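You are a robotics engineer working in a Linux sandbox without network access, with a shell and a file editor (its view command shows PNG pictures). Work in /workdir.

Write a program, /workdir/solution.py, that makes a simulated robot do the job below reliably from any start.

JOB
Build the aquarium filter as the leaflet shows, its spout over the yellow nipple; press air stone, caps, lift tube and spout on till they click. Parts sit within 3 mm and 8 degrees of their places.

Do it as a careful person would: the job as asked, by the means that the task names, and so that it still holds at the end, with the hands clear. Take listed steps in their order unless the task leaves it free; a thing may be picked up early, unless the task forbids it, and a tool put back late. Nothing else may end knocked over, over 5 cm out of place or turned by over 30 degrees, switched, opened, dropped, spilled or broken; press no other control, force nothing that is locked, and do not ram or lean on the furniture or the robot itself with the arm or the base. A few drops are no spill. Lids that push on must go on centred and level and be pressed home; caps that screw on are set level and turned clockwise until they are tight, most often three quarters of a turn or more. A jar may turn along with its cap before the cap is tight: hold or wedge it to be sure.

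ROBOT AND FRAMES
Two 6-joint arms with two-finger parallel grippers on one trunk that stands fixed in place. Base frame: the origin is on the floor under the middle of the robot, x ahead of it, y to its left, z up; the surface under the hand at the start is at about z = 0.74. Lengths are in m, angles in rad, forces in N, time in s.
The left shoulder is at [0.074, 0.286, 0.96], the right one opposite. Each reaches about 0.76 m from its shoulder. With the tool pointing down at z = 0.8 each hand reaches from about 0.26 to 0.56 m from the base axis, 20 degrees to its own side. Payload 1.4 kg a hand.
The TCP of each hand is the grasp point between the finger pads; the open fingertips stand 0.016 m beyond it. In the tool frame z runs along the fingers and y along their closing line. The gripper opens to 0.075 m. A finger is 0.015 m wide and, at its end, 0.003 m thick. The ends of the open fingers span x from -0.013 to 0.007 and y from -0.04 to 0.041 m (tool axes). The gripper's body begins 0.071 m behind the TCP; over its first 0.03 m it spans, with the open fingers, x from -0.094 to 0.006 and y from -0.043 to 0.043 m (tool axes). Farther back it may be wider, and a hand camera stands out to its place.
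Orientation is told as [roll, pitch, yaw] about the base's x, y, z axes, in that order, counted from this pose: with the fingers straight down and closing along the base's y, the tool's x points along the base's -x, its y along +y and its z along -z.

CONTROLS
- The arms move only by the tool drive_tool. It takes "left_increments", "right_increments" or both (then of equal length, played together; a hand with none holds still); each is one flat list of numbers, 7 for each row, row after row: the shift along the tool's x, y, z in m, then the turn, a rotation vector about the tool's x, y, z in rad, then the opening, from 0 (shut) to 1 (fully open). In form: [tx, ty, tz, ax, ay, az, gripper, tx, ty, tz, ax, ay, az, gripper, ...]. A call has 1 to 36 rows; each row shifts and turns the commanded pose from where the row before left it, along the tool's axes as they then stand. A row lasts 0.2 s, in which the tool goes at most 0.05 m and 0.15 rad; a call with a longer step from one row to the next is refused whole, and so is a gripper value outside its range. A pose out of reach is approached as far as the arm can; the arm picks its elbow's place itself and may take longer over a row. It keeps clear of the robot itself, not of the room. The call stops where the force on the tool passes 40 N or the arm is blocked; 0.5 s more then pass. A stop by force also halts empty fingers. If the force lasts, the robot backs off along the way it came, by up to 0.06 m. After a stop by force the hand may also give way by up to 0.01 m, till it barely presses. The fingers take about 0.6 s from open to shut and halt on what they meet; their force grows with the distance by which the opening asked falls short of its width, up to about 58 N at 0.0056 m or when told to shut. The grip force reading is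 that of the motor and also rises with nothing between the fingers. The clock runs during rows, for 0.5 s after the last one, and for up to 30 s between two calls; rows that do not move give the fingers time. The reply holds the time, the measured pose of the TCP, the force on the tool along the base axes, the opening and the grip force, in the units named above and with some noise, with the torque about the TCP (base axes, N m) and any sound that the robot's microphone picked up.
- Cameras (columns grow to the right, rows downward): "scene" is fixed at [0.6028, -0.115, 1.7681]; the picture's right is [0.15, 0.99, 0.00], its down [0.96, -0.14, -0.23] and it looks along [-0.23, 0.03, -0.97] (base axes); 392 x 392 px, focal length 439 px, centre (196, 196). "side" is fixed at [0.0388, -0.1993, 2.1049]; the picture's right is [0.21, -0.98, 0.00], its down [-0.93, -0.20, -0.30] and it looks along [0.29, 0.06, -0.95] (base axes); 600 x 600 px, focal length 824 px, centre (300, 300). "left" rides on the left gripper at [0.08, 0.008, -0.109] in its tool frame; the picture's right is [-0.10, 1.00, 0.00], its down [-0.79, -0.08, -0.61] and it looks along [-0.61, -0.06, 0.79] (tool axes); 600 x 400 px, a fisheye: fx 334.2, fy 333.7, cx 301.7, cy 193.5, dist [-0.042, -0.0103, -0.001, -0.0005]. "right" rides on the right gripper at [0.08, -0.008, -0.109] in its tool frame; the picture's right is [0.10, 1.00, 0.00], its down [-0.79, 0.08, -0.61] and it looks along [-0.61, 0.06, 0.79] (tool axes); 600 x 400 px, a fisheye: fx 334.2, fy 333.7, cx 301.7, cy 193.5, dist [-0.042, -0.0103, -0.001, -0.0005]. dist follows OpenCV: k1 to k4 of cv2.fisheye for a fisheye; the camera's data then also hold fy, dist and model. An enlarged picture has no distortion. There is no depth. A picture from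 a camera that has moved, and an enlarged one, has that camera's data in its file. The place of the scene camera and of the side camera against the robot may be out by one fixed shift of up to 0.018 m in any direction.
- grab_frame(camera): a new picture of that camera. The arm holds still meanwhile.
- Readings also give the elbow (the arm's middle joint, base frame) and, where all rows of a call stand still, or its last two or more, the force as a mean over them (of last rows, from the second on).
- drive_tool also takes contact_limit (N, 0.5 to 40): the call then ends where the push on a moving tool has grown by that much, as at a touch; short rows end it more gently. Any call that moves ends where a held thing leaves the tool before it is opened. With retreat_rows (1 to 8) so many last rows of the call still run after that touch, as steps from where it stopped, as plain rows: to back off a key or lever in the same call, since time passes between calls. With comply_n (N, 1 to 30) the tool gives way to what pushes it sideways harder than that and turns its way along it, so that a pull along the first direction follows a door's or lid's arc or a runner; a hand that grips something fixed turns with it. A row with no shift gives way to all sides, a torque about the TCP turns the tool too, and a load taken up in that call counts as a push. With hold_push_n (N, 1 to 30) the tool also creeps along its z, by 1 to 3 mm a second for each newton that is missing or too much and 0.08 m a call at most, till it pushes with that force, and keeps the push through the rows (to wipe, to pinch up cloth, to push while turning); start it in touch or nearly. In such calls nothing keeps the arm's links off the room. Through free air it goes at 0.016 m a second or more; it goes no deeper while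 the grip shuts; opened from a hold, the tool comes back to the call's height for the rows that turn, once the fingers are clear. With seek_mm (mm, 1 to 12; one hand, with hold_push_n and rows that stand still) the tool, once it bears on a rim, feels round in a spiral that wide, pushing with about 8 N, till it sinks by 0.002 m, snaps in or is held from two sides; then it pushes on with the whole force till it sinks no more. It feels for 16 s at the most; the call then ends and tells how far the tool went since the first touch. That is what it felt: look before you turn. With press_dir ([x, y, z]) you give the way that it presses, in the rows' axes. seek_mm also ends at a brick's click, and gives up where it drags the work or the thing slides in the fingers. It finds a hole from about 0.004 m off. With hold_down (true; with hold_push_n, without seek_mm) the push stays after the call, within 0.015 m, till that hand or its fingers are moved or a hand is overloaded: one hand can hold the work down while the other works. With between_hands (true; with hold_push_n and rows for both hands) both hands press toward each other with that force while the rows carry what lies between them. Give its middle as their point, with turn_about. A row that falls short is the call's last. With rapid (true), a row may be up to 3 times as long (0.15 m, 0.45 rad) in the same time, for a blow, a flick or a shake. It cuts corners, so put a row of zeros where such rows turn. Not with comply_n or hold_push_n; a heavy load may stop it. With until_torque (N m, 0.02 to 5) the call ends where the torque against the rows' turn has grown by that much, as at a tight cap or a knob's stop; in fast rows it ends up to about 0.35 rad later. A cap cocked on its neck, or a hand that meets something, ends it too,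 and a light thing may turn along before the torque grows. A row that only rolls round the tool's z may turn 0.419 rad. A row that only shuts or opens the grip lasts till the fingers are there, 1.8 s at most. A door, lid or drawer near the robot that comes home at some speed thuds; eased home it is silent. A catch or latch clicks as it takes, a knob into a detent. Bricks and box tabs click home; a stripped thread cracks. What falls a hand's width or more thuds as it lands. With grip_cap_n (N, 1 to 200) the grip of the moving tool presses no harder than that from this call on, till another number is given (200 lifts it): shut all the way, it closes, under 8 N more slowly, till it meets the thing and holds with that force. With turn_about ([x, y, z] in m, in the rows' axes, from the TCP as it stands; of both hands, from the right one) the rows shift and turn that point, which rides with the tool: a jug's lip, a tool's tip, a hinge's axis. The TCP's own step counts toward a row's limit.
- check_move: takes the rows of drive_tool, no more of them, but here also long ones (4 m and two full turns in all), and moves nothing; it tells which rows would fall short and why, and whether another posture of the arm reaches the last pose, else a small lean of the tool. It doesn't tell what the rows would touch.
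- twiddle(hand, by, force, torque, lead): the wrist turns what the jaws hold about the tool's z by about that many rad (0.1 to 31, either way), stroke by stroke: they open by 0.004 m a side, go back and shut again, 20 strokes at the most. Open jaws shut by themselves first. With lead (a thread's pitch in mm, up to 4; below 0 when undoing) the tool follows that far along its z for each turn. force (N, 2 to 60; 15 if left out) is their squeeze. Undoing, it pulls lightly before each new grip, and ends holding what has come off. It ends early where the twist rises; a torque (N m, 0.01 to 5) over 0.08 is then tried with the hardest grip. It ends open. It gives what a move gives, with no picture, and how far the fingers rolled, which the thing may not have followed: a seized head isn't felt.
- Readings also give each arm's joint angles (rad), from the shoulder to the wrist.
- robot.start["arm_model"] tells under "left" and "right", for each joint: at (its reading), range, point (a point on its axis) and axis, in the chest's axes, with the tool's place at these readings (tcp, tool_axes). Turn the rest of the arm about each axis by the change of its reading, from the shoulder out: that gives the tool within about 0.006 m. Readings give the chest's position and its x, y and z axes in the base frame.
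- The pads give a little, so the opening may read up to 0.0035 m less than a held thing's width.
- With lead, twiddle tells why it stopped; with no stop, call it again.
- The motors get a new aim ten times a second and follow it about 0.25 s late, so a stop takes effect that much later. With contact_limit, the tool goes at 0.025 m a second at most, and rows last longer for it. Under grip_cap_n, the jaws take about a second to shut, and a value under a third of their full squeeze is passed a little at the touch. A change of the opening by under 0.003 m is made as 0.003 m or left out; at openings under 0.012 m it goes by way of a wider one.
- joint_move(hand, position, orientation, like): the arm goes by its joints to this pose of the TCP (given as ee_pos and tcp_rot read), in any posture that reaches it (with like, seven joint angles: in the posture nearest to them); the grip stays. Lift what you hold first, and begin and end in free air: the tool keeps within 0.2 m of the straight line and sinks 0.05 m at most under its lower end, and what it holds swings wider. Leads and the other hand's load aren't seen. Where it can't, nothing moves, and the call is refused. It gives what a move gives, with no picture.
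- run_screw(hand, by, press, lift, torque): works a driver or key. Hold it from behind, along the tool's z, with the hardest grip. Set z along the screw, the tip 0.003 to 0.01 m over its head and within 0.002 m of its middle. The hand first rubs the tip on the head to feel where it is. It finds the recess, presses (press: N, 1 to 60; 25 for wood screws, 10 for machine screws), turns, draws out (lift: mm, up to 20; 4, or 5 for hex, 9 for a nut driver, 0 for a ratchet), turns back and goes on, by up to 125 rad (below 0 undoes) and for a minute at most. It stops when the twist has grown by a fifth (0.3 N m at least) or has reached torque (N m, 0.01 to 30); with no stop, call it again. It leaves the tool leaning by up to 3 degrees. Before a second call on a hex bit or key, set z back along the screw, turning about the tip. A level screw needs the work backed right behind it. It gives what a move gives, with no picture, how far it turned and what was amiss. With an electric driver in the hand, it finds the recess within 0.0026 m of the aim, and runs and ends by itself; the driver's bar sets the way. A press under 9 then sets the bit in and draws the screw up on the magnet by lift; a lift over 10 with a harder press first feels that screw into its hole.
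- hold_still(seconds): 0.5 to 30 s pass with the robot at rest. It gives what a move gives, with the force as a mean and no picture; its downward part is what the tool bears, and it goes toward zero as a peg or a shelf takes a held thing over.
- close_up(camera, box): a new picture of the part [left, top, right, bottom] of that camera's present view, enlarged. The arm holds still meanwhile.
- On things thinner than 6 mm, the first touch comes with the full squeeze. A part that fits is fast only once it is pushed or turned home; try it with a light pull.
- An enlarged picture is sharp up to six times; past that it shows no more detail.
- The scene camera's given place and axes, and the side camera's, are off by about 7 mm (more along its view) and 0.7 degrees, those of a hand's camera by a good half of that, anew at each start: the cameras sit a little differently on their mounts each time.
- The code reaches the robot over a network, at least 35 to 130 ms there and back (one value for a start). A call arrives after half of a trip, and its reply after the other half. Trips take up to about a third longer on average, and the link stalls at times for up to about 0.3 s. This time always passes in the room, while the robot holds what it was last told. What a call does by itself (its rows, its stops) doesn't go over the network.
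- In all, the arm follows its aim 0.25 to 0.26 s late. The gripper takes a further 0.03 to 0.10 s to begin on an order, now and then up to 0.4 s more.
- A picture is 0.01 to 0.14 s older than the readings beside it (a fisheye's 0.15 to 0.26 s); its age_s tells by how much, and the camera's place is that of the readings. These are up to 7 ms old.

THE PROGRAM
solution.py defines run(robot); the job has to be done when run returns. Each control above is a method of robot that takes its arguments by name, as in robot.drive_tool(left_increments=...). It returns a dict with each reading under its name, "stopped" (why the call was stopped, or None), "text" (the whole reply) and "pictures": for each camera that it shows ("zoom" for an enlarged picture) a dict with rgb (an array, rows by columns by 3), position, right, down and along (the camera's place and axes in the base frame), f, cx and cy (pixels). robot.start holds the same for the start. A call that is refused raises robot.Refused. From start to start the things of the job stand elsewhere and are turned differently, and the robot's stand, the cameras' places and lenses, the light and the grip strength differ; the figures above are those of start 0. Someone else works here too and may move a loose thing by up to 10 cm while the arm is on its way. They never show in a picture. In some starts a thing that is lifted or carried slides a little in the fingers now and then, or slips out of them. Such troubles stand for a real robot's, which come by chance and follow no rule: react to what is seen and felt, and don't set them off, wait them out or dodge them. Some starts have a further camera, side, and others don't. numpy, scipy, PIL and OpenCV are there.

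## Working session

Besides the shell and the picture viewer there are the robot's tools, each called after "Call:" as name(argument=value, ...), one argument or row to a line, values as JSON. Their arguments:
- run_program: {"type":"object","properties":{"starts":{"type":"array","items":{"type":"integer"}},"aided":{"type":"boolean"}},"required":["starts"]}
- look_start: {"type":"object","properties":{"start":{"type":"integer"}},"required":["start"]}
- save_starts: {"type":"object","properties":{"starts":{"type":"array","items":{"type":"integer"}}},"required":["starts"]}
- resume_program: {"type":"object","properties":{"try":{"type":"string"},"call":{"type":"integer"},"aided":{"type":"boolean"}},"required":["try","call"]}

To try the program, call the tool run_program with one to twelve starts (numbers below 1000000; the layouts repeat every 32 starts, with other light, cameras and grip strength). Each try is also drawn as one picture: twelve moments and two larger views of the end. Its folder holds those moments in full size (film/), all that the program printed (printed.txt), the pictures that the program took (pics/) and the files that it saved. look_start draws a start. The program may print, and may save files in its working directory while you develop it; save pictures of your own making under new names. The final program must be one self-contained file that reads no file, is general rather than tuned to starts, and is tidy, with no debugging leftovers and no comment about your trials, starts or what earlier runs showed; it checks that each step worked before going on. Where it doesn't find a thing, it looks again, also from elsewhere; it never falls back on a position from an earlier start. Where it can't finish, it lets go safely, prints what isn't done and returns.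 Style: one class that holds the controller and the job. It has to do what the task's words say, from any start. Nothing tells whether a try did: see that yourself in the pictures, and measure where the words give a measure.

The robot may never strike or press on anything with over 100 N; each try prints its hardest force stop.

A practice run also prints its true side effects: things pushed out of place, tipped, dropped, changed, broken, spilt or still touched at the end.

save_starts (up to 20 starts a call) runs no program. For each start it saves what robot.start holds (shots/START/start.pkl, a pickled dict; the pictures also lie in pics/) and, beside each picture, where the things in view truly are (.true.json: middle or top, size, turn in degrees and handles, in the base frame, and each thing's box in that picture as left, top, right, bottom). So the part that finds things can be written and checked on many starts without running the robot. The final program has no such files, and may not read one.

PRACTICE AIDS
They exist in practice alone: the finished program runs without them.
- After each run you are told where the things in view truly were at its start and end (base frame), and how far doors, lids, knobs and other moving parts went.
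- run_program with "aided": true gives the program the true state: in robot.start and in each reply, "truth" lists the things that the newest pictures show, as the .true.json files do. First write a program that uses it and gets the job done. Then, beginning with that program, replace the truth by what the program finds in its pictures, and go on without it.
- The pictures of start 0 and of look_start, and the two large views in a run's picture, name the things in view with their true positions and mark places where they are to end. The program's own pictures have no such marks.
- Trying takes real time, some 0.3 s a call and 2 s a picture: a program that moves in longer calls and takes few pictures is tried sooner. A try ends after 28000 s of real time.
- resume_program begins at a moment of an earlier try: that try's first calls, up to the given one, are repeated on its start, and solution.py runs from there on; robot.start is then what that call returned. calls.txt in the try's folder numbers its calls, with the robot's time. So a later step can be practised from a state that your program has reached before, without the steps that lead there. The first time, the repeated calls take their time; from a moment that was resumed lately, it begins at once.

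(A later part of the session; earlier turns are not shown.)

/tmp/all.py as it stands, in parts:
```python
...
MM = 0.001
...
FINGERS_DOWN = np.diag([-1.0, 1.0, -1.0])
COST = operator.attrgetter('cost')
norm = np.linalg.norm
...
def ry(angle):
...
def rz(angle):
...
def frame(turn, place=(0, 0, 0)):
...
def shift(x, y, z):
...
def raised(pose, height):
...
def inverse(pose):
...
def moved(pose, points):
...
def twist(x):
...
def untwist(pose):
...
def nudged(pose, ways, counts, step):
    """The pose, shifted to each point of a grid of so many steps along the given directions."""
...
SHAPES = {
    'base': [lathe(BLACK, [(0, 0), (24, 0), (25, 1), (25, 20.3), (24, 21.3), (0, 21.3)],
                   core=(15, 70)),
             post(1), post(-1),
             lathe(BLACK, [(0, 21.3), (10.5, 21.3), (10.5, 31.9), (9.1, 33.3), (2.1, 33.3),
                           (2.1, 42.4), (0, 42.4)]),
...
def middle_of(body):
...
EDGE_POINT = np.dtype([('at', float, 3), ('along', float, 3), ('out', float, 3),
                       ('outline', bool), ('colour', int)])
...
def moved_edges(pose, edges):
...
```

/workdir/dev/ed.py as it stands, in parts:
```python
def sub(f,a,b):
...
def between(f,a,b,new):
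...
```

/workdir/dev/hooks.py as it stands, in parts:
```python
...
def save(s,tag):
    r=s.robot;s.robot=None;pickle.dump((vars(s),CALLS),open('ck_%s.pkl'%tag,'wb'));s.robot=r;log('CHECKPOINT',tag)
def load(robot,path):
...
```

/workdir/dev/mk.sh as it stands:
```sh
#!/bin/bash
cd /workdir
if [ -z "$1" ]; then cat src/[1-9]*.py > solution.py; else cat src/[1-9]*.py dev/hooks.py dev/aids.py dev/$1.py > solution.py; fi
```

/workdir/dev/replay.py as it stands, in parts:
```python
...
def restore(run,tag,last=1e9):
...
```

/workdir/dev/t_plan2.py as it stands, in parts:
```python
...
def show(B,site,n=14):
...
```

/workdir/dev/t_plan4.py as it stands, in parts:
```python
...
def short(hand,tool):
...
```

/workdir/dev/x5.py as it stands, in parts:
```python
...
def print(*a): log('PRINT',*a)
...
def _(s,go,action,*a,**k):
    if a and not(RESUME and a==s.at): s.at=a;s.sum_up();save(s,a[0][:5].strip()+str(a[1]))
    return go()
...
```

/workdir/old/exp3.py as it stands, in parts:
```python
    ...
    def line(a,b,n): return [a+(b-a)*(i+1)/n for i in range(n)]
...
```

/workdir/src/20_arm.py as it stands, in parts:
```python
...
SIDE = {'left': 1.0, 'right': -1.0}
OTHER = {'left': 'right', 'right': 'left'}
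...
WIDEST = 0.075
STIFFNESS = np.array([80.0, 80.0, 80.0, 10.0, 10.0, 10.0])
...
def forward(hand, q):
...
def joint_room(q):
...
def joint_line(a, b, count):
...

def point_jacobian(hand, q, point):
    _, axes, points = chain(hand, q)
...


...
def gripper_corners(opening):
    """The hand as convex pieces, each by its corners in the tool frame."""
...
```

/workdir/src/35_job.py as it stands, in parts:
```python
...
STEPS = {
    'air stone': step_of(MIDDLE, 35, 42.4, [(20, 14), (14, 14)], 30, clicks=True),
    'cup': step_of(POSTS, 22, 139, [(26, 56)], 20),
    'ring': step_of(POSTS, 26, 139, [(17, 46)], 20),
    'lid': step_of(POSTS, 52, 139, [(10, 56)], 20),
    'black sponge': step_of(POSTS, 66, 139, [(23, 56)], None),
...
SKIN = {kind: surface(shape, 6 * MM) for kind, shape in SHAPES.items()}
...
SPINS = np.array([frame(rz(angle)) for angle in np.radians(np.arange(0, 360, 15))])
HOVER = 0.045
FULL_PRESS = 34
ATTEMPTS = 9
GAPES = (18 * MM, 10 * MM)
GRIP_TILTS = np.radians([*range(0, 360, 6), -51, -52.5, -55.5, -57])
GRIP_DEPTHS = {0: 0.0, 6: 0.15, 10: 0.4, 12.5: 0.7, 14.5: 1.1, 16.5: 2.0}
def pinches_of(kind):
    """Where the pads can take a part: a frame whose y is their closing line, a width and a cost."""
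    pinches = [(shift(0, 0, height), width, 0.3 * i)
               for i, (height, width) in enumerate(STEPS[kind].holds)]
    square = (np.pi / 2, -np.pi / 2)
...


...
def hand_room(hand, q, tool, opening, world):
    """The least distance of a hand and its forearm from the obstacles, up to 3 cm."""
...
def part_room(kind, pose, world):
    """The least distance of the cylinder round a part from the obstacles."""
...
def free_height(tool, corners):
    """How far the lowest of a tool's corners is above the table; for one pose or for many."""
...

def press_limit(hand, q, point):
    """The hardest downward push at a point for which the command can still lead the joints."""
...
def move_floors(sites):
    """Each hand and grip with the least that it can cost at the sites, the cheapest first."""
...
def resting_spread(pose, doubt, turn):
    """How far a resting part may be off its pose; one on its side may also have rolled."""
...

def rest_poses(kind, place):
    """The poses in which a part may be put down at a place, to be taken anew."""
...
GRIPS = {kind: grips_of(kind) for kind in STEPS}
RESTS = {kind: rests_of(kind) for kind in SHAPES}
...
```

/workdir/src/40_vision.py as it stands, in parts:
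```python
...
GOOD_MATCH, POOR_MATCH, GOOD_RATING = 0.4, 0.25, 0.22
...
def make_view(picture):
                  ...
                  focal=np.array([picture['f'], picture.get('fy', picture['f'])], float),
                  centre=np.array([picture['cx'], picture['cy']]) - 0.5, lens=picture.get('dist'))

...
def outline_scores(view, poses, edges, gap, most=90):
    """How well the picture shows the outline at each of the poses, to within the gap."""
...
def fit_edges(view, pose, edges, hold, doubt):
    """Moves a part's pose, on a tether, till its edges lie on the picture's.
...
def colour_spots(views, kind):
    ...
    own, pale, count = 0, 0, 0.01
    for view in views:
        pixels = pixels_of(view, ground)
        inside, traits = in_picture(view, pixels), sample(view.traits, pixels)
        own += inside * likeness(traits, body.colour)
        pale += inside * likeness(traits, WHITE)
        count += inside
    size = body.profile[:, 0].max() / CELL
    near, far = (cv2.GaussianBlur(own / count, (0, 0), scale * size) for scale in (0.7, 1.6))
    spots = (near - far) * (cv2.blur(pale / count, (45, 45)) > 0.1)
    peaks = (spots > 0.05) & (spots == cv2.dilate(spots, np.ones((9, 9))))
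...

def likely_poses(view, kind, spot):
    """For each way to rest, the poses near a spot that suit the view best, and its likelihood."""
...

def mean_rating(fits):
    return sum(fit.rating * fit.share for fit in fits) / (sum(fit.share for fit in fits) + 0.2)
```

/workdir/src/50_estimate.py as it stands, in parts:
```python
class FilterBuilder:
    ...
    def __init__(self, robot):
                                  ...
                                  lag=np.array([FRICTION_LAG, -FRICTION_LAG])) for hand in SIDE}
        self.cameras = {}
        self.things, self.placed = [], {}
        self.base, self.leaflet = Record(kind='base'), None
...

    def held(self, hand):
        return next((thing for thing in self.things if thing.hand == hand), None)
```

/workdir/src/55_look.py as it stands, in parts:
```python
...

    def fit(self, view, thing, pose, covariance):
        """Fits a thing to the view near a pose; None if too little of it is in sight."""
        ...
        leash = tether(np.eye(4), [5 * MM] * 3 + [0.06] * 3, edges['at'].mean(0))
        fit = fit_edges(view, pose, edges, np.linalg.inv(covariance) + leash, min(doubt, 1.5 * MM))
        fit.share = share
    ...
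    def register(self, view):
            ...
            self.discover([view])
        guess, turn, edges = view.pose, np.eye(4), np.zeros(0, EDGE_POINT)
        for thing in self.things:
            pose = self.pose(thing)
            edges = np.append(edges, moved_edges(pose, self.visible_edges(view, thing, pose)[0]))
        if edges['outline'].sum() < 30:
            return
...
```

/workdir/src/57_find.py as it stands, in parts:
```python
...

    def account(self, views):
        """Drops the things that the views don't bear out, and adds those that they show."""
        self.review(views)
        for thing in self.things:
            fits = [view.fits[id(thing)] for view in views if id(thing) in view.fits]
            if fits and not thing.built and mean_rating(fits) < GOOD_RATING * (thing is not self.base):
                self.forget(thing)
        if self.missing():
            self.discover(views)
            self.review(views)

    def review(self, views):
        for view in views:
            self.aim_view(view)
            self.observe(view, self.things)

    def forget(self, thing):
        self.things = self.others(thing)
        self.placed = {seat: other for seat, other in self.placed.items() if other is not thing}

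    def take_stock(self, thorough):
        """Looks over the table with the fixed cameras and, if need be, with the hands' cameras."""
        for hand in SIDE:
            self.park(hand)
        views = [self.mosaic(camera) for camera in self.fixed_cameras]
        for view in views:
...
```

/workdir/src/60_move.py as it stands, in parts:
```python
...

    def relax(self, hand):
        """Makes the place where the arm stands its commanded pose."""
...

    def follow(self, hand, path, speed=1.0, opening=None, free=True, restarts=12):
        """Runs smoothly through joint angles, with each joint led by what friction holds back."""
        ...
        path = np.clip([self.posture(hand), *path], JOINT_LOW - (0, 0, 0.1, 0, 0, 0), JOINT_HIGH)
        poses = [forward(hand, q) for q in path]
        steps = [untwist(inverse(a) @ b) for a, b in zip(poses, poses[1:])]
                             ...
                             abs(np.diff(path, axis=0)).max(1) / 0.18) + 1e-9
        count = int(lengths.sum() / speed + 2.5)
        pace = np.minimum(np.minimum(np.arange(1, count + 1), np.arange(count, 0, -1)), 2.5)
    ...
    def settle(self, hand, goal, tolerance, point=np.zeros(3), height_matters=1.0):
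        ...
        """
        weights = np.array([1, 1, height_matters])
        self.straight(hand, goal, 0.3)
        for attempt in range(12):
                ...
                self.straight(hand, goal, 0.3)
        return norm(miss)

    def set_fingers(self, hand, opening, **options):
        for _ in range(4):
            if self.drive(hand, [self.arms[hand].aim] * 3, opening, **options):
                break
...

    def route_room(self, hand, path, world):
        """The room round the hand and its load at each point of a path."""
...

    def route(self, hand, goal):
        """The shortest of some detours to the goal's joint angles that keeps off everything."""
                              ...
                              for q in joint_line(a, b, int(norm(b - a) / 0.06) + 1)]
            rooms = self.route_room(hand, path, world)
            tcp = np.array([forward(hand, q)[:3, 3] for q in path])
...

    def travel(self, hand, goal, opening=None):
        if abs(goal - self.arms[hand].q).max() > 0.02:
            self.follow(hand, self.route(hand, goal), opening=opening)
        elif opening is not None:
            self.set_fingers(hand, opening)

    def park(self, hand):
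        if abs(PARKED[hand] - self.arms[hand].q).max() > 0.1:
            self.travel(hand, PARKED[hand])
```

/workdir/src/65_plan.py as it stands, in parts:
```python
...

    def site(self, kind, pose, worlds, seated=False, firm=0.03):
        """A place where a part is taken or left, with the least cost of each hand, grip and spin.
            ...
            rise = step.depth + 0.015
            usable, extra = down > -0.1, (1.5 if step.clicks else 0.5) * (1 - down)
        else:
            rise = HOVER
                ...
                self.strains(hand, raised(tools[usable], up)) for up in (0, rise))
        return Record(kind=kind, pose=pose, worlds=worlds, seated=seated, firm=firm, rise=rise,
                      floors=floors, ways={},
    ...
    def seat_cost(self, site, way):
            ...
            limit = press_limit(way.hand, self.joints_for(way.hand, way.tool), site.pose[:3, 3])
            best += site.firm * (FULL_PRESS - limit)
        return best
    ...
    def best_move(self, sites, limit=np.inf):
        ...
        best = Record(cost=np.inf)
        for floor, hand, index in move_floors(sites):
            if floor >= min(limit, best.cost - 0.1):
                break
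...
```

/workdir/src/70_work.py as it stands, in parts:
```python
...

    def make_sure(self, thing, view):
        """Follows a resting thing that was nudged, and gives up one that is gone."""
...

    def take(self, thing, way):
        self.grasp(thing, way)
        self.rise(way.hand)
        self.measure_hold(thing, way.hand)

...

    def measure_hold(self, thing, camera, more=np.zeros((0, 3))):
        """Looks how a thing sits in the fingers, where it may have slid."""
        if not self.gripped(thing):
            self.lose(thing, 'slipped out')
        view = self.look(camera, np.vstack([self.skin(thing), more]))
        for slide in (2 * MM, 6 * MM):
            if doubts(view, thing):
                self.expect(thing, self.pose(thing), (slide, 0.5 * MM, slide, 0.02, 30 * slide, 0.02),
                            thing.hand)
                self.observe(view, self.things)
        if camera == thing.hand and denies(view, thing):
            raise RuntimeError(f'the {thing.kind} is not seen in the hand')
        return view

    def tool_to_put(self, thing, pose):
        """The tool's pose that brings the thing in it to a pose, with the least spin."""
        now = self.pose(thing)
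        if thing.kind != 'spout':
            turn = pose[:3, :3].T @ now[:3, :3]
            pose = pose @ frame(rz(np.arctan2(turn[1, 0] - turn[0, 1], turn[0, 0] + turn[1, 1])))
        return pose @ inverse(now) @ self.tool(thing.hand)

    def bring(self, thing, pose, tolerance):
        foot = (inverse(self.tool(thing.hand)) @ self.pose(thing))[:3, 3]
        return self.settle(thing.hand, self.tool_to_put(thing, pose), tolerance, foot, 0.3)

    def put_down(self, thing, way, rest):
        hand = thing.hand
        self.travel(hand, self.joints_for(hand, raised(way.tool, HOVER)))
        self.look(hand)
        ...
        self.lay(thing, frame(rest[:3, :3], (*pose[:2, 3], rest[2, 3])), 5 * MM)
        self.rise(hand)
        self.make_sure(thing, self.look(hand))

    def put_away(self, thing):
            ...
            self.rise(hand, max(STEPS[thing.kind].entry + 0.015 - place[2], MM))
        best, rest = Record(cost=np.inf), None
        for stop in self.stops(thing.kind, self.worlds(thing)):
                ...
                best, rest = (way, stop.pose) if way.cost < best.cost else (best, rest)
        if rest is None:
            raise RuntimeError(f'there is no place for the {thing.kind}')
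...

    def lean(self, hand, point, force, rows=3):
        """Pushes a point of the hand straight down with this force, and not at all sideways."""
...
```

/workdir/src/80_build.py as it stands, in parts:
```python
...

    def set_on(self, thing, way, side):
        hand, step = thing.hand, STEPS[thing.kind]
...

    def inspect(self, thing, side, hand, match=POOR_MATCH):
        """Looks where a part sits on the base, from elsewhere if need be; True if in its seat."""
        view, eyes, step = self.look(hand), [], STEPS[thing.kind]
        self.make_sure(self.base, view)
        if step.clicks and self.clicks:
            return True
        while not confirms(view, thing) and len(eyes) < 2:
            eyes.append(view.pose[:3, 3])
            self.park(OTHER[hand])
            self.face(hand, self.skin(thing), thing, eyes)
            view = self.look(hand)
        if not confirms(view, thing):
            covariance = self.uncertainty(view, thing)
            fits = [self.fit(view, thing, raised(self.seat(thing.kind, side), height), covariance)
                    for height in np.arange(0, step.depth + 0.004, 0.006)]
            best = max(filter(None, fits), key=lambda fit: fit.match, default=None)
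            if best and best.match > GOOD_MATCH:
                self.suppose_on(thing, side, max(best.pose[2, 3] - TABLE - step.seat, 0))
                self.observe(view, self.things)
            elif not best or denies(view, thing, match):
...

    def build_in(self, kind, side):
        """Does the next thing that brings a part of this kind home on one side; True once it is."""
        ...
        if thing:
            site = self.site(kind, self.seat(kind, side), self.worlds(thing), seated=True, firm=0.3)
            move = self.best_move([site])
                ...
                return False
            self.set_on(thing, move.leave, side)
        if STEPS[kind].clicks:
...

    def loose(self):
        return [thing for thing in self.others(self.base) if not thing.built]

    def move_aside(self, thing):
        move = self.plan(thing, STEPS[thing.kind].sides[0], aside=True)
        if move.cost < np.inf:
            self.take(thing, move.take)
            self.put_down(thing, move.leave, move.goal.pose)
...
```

```bash
cd /workdir && cp -r src old/src_019 && python3 - <<'EOF'
exec(open('/workdir/dev/ed.py').read())
# vision
between('src/40_vision.py','def likely_poses','def mean_rating','''def best_of(view, kind, grids, gap):
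    """From grids of equally turned poses, the best pose of each of the three best grids."""
    trials = []
    for poses in grids:
        scores = outline_scores(view, poses, edges_of(view, kind, poses[len(poses) // 2]), gap, 60)
        trials.append(Record(cost=-scores.max(), pose=poses[scores.argmax()]))
    return [trial.pose for trial in sorted(trials, key=COST)[:3] if trial.cost < -0.1]


def likely_poses(view, kind, spot):
    """For each way to rest, the poses near a spot that suit the view best, and its likelihood."""
    found, body = [], SHAPES[kind][-1]
    step = min(body.profile[:, 0].max() / 4, 3 * MM)
    for rest, turns, likelihood in RESTS[kind]:
        grids = []
        for angle in np.arange(turns) * 2 * np.pi / turns:
            pose = frame(rz(angle)) @ rest
            pose[:2, 3] += (spot - moved(pose, middle_of(body)))[:2]
            grids.append(nudged(pose, rz(angle).T[:2], (20 if kind == 'lift tube' else 5, 5), step))
        found += [(pose, likelihood) for pose in best_of(view, kind, grids, 0.9 * step)]
    return found


def fits_of(views, things):
    return [view.fits[id(thing)] for view in views for thing in things if id(thing) in view.fits]


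def support(view, *things):
    """How well a view shows things just where the estimate has them; NaN if they are hidden."""
    fits = fits_of([view], things)
    matches = [fit.match * (1 if fit.strain < 40 else 0.35) for fit in fits]
    return np.average(matches, weights=[fit.share for fit in fits]) if fits else np.nan


''')
sub('src/40_vision.py',"lens=picture.get('dist'))","lens=picture.get('dist'),\n                  fits={})")
sub('src/55_look.py',"""        fit = fit_edges(view""","""        leash[5, 5] += 1e8 * (thing.kind not in ('base', 'spout'))
        fit = fit_edges(view""")
sub('src/55_look.py',"""        guess, turn, edges = view.pose, np.eye(4), np.zeros(0, EDGE_POINT)
        for thing in self.things:
            pose = self.pose(thing)
            edges = np.append(edges, moved_edges(pose, self.visible_edges(view, thing, pose)[0]))
""","""        guess, turn, edges = view.pose, np.eye(4), self.all_edges(view, self.things)
""")
sub('src/55_look.py',"""    def fit(self, view""","""    def all_edges(self, view, things):
        edges = np.zeros(0, EDGE_POINT)
        for thing in things:
            pose = self.pose(thing)
            edges = np.append(edges, moved_edges(pose, self.visible_edges(view, thing, pose)[0]))
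        return edges

    def fit(self, view""")
between('src/57_find.py','    def account','    def review','''    def account(self, views):
        """Drops the things that the views don't bear out, and adds those that they show."""
        self.review(views)
        for thing in self.loose():
            fits = fits_of(views, [thing])
            if fits and mean_rating(fits) < GOOD_RATING:
                self.forget(thing)
        if self.missing():
            self.discover(views)
            self.review(views)

    def find_filter(self, view):
        """Finds the base with all that is built on it, after it has been shifted."""
        pose = self.pose(self.base)
        edges = moved_edges(inverse(pose), self.all_edges(view, self.assembly()))
        grids = np.array([nudged(pose @ frame(rz(angle)), np.eye(3)[:2], (30, 30), 4 * MM)
                          for angle in np.linspace(-1.4, 1.4, 29)])
        scores = np.array([outline_scores(view, poses, edges, 4 * MM) for poses in grids])
        self.lay(self.base, grids.reshape(-1, 4, 4)[scores.argmax()], 5 * MM)
        self.review([view, view])

''')
sub('src/57_find.py',"""        for view in views:
            self.register(view)
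""","""        for view in views:
            if self.leaflet and view.link.index[0] in self.registered:
                self.review([view])
            else:
                self.register(view)
                self.registered.add(view.link.index[0])
            if support(view, *self.assembly()) < POOR_MATCH:
                self.find_filter(view)
""")
sub('src/50_estimate.py',"        self.cameras = {}\n","        self.cameras, self.registered = {}, set()\n")
sub('src/50_estimate.py',"    def held(self","""    def loose(self):
        return [thing for thing in self.others(self.base) if not thing.built]

    def assembly(self):
        return [thing for thing in self.things if thing.built or thing is self.base]

    def held(self""")
# moving
between('src/60_move.py','    def relax','    def follow','''    def relax(self):
        """Makes the places where the arms stand their commanded poses."""
        for hand, arm in self.arms.items():
            arm.aim, tool = arm.q, forward(hand, arm.q)
            turn = Rotation.from_matrix(tool[:3, :3] @ FINGERS_DOWN).as_euler('xyz')
            self.note(self.robot.joint_move(hand=hand, position=tool[:3, 3].tolist(),
                                            orientation=turn.tolist()))

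    def drive(self, hand, aims, opening=None, **options):
        """Commands these joint angles, one set a row; False if a loose grip cut the move short."""
        arm = self.arms[hand]
        arm.order = arm.order if opening is None else opening
        aims = [q for a, b in zip([arm.aim, *aims], aims)
                for q in joint_line(a, b, int(0.76 * row_count(hand, a, b)) + 1)]
        for first in range(0, len(aims), 36):
            batch = [arm.aim, *aims[first:first + 36]]
            rows = [[*tool_step(hand, a, b), arm.order / WIDEST] for a, b in zip(batch, batch[1:])]
            options[hand + '_increments'] = np.ravel(rows).tolist()
            reply = self.note(self.robot.drive_tool(**options))
            arm.aim = batch[-1]
            if reply['stopped']:
                self.relax()
                if 'left the tool' in reply['stopped']:
                    return False
                raise RuntimeError(f"the {hand} arm {reply['stopped']}")
        return True

''')
between('src/60_move.py','        poses = [forward(hand, q) for q in path]','        count = int(lengths','''        lengths = np.array([row_count(hand, a, b) + 1e-9 for a, b in zip(path, path[1:])])
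''')
sub('src/20_arm.py','def point_jacobian','''def tool_step(hand, a, b):
    return untwist(inverse(forward(hand, a)) @ forward(hand, b))


def row_count(hand, a, b):
    """How many rows a move between two sets of joint angles takes at the usual pace."""
    step = tool_step(hand, a, b)
    return max(norm(step[:3]) / 0.035, norm(step[3:]) / 0.11, abs(b - a).max() / 0.18)


def point_jacobian''')
sub('src/60_move.py',"""        weights = np.array([1, 1, height_matters])
""","""        if joint_room(self.joints_for(hand, goal)) < -0.03:
            raise RuntimeError(f'the {hand} hand cannot reach its place')
        weights = np.array([1, 1, height_matters])
""")
sub('src/60_move.py',"""        return norm(miss)
""","""        if norm(miss) > 5 * MM + tolerance:
            raise RuntimeError(f'the {hand} hand does not get to its place')
        return norm(miss)
""")
between('src/60_move.py','    def route_room','    def route(','''    def route_room(self, hand, path, world, opening):
        """The room round the hand and its load along a path, as the fingers go to an opening."""
        arm, load = self.arms[hand], self.held(hand)
        corners = np.vstack(gripper_corners(opening))
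        if load:
            hold = inverse(self.tool(hand)) @ self.pose(load)
            corners = np.vstack([corners, moved(hold, SKIN[load.kind])])
        rooms = []
        for i, q in enumerate(path):
            tool, gape = self.tool_at(hand, q), np.interp(i, (0, 4), (arm.opening, opening))
            rooms.append(min(hand_room(hand, q, tool, gape, world), free_height(tool, corners)))
            if load:
                rooms[-1] = min(rooms[-1], part_room(load.kind, tool @ hold, world))
        return np.array(rooms)

''')
sub('src/60_move.py','def route(self, hand, goal):','def route(self, hand, goal, opening):')
sub('src/60_move.py','self.route_room(hand, path, world)','self.route_room(hand, path, world, opening)')
between('src/60_move.py','    def travel','    def park','''    def travel(self, hand, goal, opening=None):
        arm = self.arms[hand]
        if abs(goal - arm.q).max() > 0.02:
            self.follow(hand, self.route(hand, goal, opening or arm.opening), opening=opening)
        elif opening:
            self.set_fingers(hand, opening)

    def back_off(self, hand):
        """Draws the open hand away from what it has let go of, along the roomiest line."""
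        tool, world = self.tool(hand), self.obstacles(hand)

        def merit(goal):
            path = [self.joints_for(hand, pose) for pose in np.linspace(tool, goal, 7)[1:]]
            rooms = np.minimum(self.route_room(hand, path, world, self.arms[hand].opening), 0.015)
            return rooms.mean() + rooms.min() + 0.1 * goal[2, 3] + min(joint_room(path[-1]), 0) / 10

        goals = [tool @ shift(*ry(angle)[2] * -HOVER) for angle in np.linspace(-1.6, 1.6, 11)]
        self.straight(hand, max(goals, key=merit))

''')
# planning
sub('src/65_plan.py',"def site(self, kind, pose, worlds, seated=False, firm=0.03):","def site(self, kind, pose, worlds, seated=False, anew=False):")
sub('src/65_plan.py',"            usable, extra = down > -0.1, (1.5 if step.clicks else 0.5) * (1 - down)\n","            usable = (down > 0.3) & (lean < 0.3) if anew else down > -0.1\n            extra = (1.5 if step.clicks else 0.5) * (1 - down)\n")
sub('src/65_plan.py',"firm=firm","anew=anew")
sub('src/65_plan.py',"site.firm *","(0.3 if site.anew else 0.03) *")
sub('src/65_plan.py',"""        for floor, hand, index in move_floors(sites):
            if floor >= min(limit, best.cost - 0.1):""","""        for count, (floor, hand, index) in enumerate(move_floors(sites)):
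            if floor >= min(limit, best.cost - 0.1 - 0.01 * count):""")
# handling
between('src/70_work.py','    def make_sure','    def take(','''    def seek(self, view, thing, grids, spread):
        """Where a view doubts a thing, tries it at other poses and keeps the one that fits best."""
        if support(view, thing) < GOOD_MATCH:
            match, link = GOOD_MATCH, thing.link
            for pose in [self.pose(thing), *best_of(view, thing.kind, grids, 2 * MM)]:
                self.expect(thing, pose, spread, thing.hand, thing.built)
                fit = self.fit(view, thing, pose, self.uncertainty(view, thing))
                if fit and fit.match > match:
                    match, link = fit.match, thing.link
            thing.link = link
            self.observe(view, self.things)

    def check_resting(self, thing, view):
        """Follows a loose thing that was nudged, and gives up one that is gone."""
        pose = self.pose(thing)
        grids = [nudged(frame(rz(angle) @ pose[:3, :3], pose[:3, 3]), np.eye(3)[:2], (8, 8), 2 * MM)
                 for angle in np.linspace(-0.4, 0.4, 9)]
        self.seek(view, thing, grids, resting_spread(pose, 3 * MM, 0.06))
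        if support(view, thing) < POOR_MATCH:
            self.lose(thing, 'is not where it was')

    def check_filter(self, view):
        for doubt in (2 * MM, 6 * MM):
            if support(view, *self.assembly()) < GOOD_MATCH:
                self.lay(self.base, self.pose(self.base), doubt)
                self.observe(view, self.things)
        if support(view, *self.assembly()) < POOR_MATCH:
            raise RuntimeError('the base is not where it was')

    def check_target(self, thing, view):
        """Makes sure that a thing and its neighbours are where the hand expects them."""
        self.check_filter(view)
        for other in self.loose():
            near = norm((self.pose(other) - self.pose(thing))[:3, 3]) < 0.2
            if other is thing or near and support(view, other) < 0.1:
                self.check_resting(other, view)

    def grasp(self, thing, way):
        hand, arm, step = way.hand, self.arms[way.hand], STEPS[thing.kind]

        def target():
            return spun_like(thing.kind, self.pose(thing), way.tool @ inverse(way.hold)) @ way.hold

        self.park(OTHER[hand])
        self.travel(hand, self.joints_for(hand, raised(target(), HOVER)), way.gape)
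        for height, tolerance, points in ((0.018, 3 * MM, None), (0.005, 2 * MM, self.skin(thing))):
            self.check_target(thing, self.look(hand, points))
            if self.room_at(hand, target(), way.gape, self.obstacles(hand, thing)) < -MM:
                raise RuntimeError(f'the {thing.kind} is hemmed in')
            self.settle(hand, raised(target(), height), tolerance)
        self.settle(hand, target(), MM)
        if step.squeeze:
            self.set_fingers(hand, 0, grip_cap_n=step.squeeze)
        else:
            self.set_fingers(hand, way.grip.width - SQUASH, grip_cap_n=200)
            arm.order = arm.opening
        if not -6.5 * MM < arm.opening - way.grip.width < 3 * MM:
            self.lose(thing, 'was missed')
        off = untwist(inverse(self.tool(hand)) @ target()) * (1, 0, 1, 0, 1, 0)
        self.expect(thing, self.tool(hand) @ twist(off) @ inverse(way.hold),
                    (MM, 0.4 * MM, MM, 0.015, 0.02, 0.015), hand)
        thing.way = way

''')
between('src/70_work.py','    def measure_hold','    def bring','''    def measure_hold(self, thing, camera, more=np.zeros((0, 3))):
        """Looks how a thing sits in the fingers, where it may have slid or turned."""
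        if not self.gripped(thing):
            self.lose(thing, 'slipped out')
        view, tool = self.look(camera, np.vstack([self.skin(thing), more])), self.tool(thing.hand)
        if camera == thing.hand and support(view, thing) < POOR_MATCH:
            view = self.look(camera, np.vstack([self.skin(thing) + aside for aside in (-0.015, 0.015)]))
        hold = inverse(tool) @ self.pose(thing)
        grids = [nudged(tool @ frame(ry(angle)) @ hold, tool.T[0:3:2, :3], (8, 8), 2 * MM)
                 for angle in np.linspace(-1, 1, 21)]
        self.seek(view, thing, grids, (3 * MM, 0.5 * MM, 3 * MM, 0.02, 0.08, 0.02))
        if camera == thing.hand and support(view, thing) < POOR_MATCH:
            raise RuntimeError(f'the {thing.kind} is not seen in the hand')
        return view

    def grip_index(self, thing):
        """The planned grip that is most like the way in which a thing is held now."""
        hold = inverse(self.pose(thing)) @ self.tool(thing.hand)
        gaps = [norm((grip.poses - hold) * (1, 1, 1, 40), axis=(1, 2)).min()
                for grip in GRIPS[thing.kind]]
        gaps[thing.way.index] -= 0.15
        return int(np.argmin(gaps))

    def tool_to_put(self, thing, pose):
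        """The tool's pose that brings the thing in it to a pose, with the least spin."""
        now = self.pose(thing)
        return spun_like(thing.kind, pose, now) @ inverse(now) @ self.tool(thing.hand)

''')
sub('src/35_job.py','def rest_poses','''def spun_like(kind, pose, other):
    """A part's pose, spun about its axis to be most like another, if the part is round."""
    turn = pose[:3, :3].T @ other[:3, :3]
    angle = np.arctan2(turn[1, 0] - turn[0, 1], turn[0, 0] + turn[1, 1])
    return pose if kind == 'spout' else pose @ frame(rz(angle))


def rest_poses''')
sub('src/35_job.py','HOVER = 0.045\n','HOVER = 0.045\nSQUASH = 4.5 * MM\n')
sub('src/70_work.py',"""        self.rise(hand)
        self.make_sure(thing, self.look(hand))""","""        self.back_off(hand)
        self.check_resting(thing, self.look(hand))""")
between('src/70_work.py','        best, rest = Record(cost=np.inf), None','        if rest is None','''        best, rest, index = Record(cost=np.inf), None, self.grip_index(thing)
        for stop in self.stops(thing.kind, self.worlds(thing)):
            if stop.least[hand][index] < best.cost:
                way = self.best_way(stop, hand, index)
                best, rest = (way, stop.pose) if way.cost < best.cost else (best, rest)
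''')
between('src/70_work.py','    def lean',None,'''    def lean(self, hand, point, force):
        """Pushes a point of the hand straight down with this force, and not at all sideways."""
        arm, mount = self.arms[hand], self.arm_mount(hand)
        slope = point_jacobian(hand, arm.q + self.joint_errors(hand, arm.q),
                               moved(inverse(mount), point))
        arm.push = -force * mount[2, :3] @ slope
        self.drive(hand, joint_line(arm.aim, arm.q + arm.push / STIFFNESS, 3))

''')
sub('src/60_move.py',"[self.arms[hand].aim] * 3","[self.arms[hand].aim] * 4")
between('src/80_build.py','    def set_on','    def press','''    def set_on(self, thing, site, side):
        """Puts a held part on at its site, as far down as it goes without force."""
        hand, step = thing.hand, STEPS[thing.kind]
        for attempt in range(3):
            index = self.grip_index(thing)
            way = self.best_way(site, hand, index)
            if way.cost == np.inf:
                break
            self.travel(hand, self.joints_for(hand, raised(way.tool, site.rise)))
            self.check_filter(self.look(hand))
            self.measure_hold(thing, hand)
            if self.grip_index(thing) != index:
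                continue
            self.line_up(thing, side, step.clicks or attempt > 0)
            self.lower(thing, side, max(step.depth - 0.008, way.fall))
            self.measure_hold(thing, hand)
            if self.over_seat(thing, side) < step.depth - 3.5 * MM:
                if self.lower(thing, side, way.fall) or self.clicks or not step.clicks:
                    return way
            self.rise(hand, site.rise - self.over_seat(thing, side))
            self.park(OTHER[hand])
        raise RuntimeError(f'the {thing.kind} does not go on')

''')
sub('src/80_build.py',"        self.rise(way.hand)\n","        self.back_off(way.hand)\n")
between('src/80_build.py','    def inspect','    def build_in','''    def inspect(self, thing, side, hand, match=POOR_MATCH):
        """Looks where a part sits on the base, from elsewhere if need be; True if in its seat."""
        view, eyes, step = self.look(hand), [], STEPS[thing.kind]
        self.check_filter(view)
        if step.clicks and self.clicks:
            return True
        while not support(view, thing) > GOOD_MATCH and len(eyes) < 2:
            eyes.append(view.pose[:3, 3])
            self.park(OTHER[hand])
            self.face(hand, self.skin(thing), thing, eyes)
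            view = self.look(hand)
        grids = [raised(self.seat(thing.kind, side), height)[None]
                 for height in np.arange(0, step.depth + 0.004, 0.003)]
        self.seek(view, thing, grids, SEATED_SPREAD)
        if not support(view, thing) > match:
            self.lose(thing, 'is not on the base')
        return not step.clicks and self.over_seat(thing, side) < 2.5 * MM

''')
sub('src/80_build.py',"""height),
                    (MM, MM, 2.5 * MM, 0.02, 0.02, 0.05), built=True)""","height), SEATED_SPREAD, built=True)")
sub('src/35_job.py','ATTEMPTS = 9\n','ATTEMPTS = 9\nSEATED_SPREAD = (MM, MM, 2.5 * MM, 0.02, 0.02, 0.05)\n')
sub('src/80_build.py',"firm=0.3","anew=True")
sub('src/80_build.py',"            self.set_on(thing, move.leave, side)","            move.leave = self.set_on(thing, move.goal, side)")
between('src/80_build.py','    def loose','    def move_aside','')
sub('src/80_build.py',"                self.rise(hand)\n","                self.back_off(hand)\n")
sub('src/80_build.py',"""        for hand in SIDE:
            self.relax(hand)
""","        self.relax()\n")
sub('dev/x5.py',"a[0][:5].strip()","a[0][:5].replace(' ','')")
sub('dev/hooks.py',"r=s.robot;s.robot=None;","r=s.robot;s.robot=None;s.posterior.factor=None;s.cameras={c:Record(**{**vars(v),'rgb':np.zeros(v.rgb.shape[:2]+(0,)),'traits':None}) for c,v in s.cameras.items()};")
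EOF
grep -n "confirms\|doubts(\|denies\|make_sure" src/*.py; python3 -m pyflakes --version 2>&1 | head -1
cat > /tmp/a.py <<'EOF'
exec(open('/workdir/dev/replay.py').read())
B=restore('019_start64','spout0');B.registered=set()
# the filter search on the mosaic taken after the drag
B.robot.i=566
for i in range(560,575): print(B.robot.R[i][:2],end=' ')
while B.robot.R[B.robot.i][1]!='grab_frame': B.note(B.robot.R[B.robot.i][3]);B.robot.i+=1
v=B.mosaic('scene');B.review([v]);print(support(v,*B.assembly()))
t=time.time();B.find_filter(v);print(time.time()-t,support(v,*B.assembly()),B.pose(B.base))
v=B.mosaic('side');B.review([v]);print(support(v,*B.assembly()))
B=restore('019_start64','ring1')
for th in B.loose():
    if th.kind=='ring':
        t=time.time();m=B.plan(th,1);print(time.time()-t,m.cost,m.leave.fall)
B=restore('019_start64','spout0');th=B.loose()[0]
t=time.time();m=B.best_move([B.site('spout',B.seat('spout',0),B.worlds(th),True,True)]);print(time.time()-t,m.cost,m.take.tool)
EOF
python3 /tmp/a.py
```

```text
python3.13: No module named pyflakes
(561, 'drive_tool') (562, 'drive_tool') (563, 'drive_tool') (564, 'drive_tool') (565, 'drive_tool') (566, 'drive_tool') (567, 'drive_tool') (568, 'grab_frame') (569, 'close_up') (570, 'close_up') (571, 'close_up') (572, 'close_up') (573, 'close_up') (574, 'close_up') (575, 'close_up') 0.02860755788129397
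2.478497266769409 0.5881757779541619 [[ 0.904 -0.427 -0.002  0.429]
 [ 0.427  0.904 -0.003 -0.164]
 [ 0.003  0.002  1.     0.741]
 [ 0.     0.     0.     1.   ]]
0.6681966545025821
13.80528736114502 1.7781605021604427 0.036000000000000004
4.776592254638672 2.0215887862036803 0.036000000000000004
0.0777125358581543 0.9156105281496634 [[-0.913  0.005  0.407  0.486]
 [ 0.006  1.     0.001 -0.123]
 [-0.407  0.003 -0.913  0.921]
 [ 0.     0.     0.     1.   ]]
```

```bash
cd /workdir && rm -rf runs/018_* && dev/mk.sh x5
```

```text
(no output)
```

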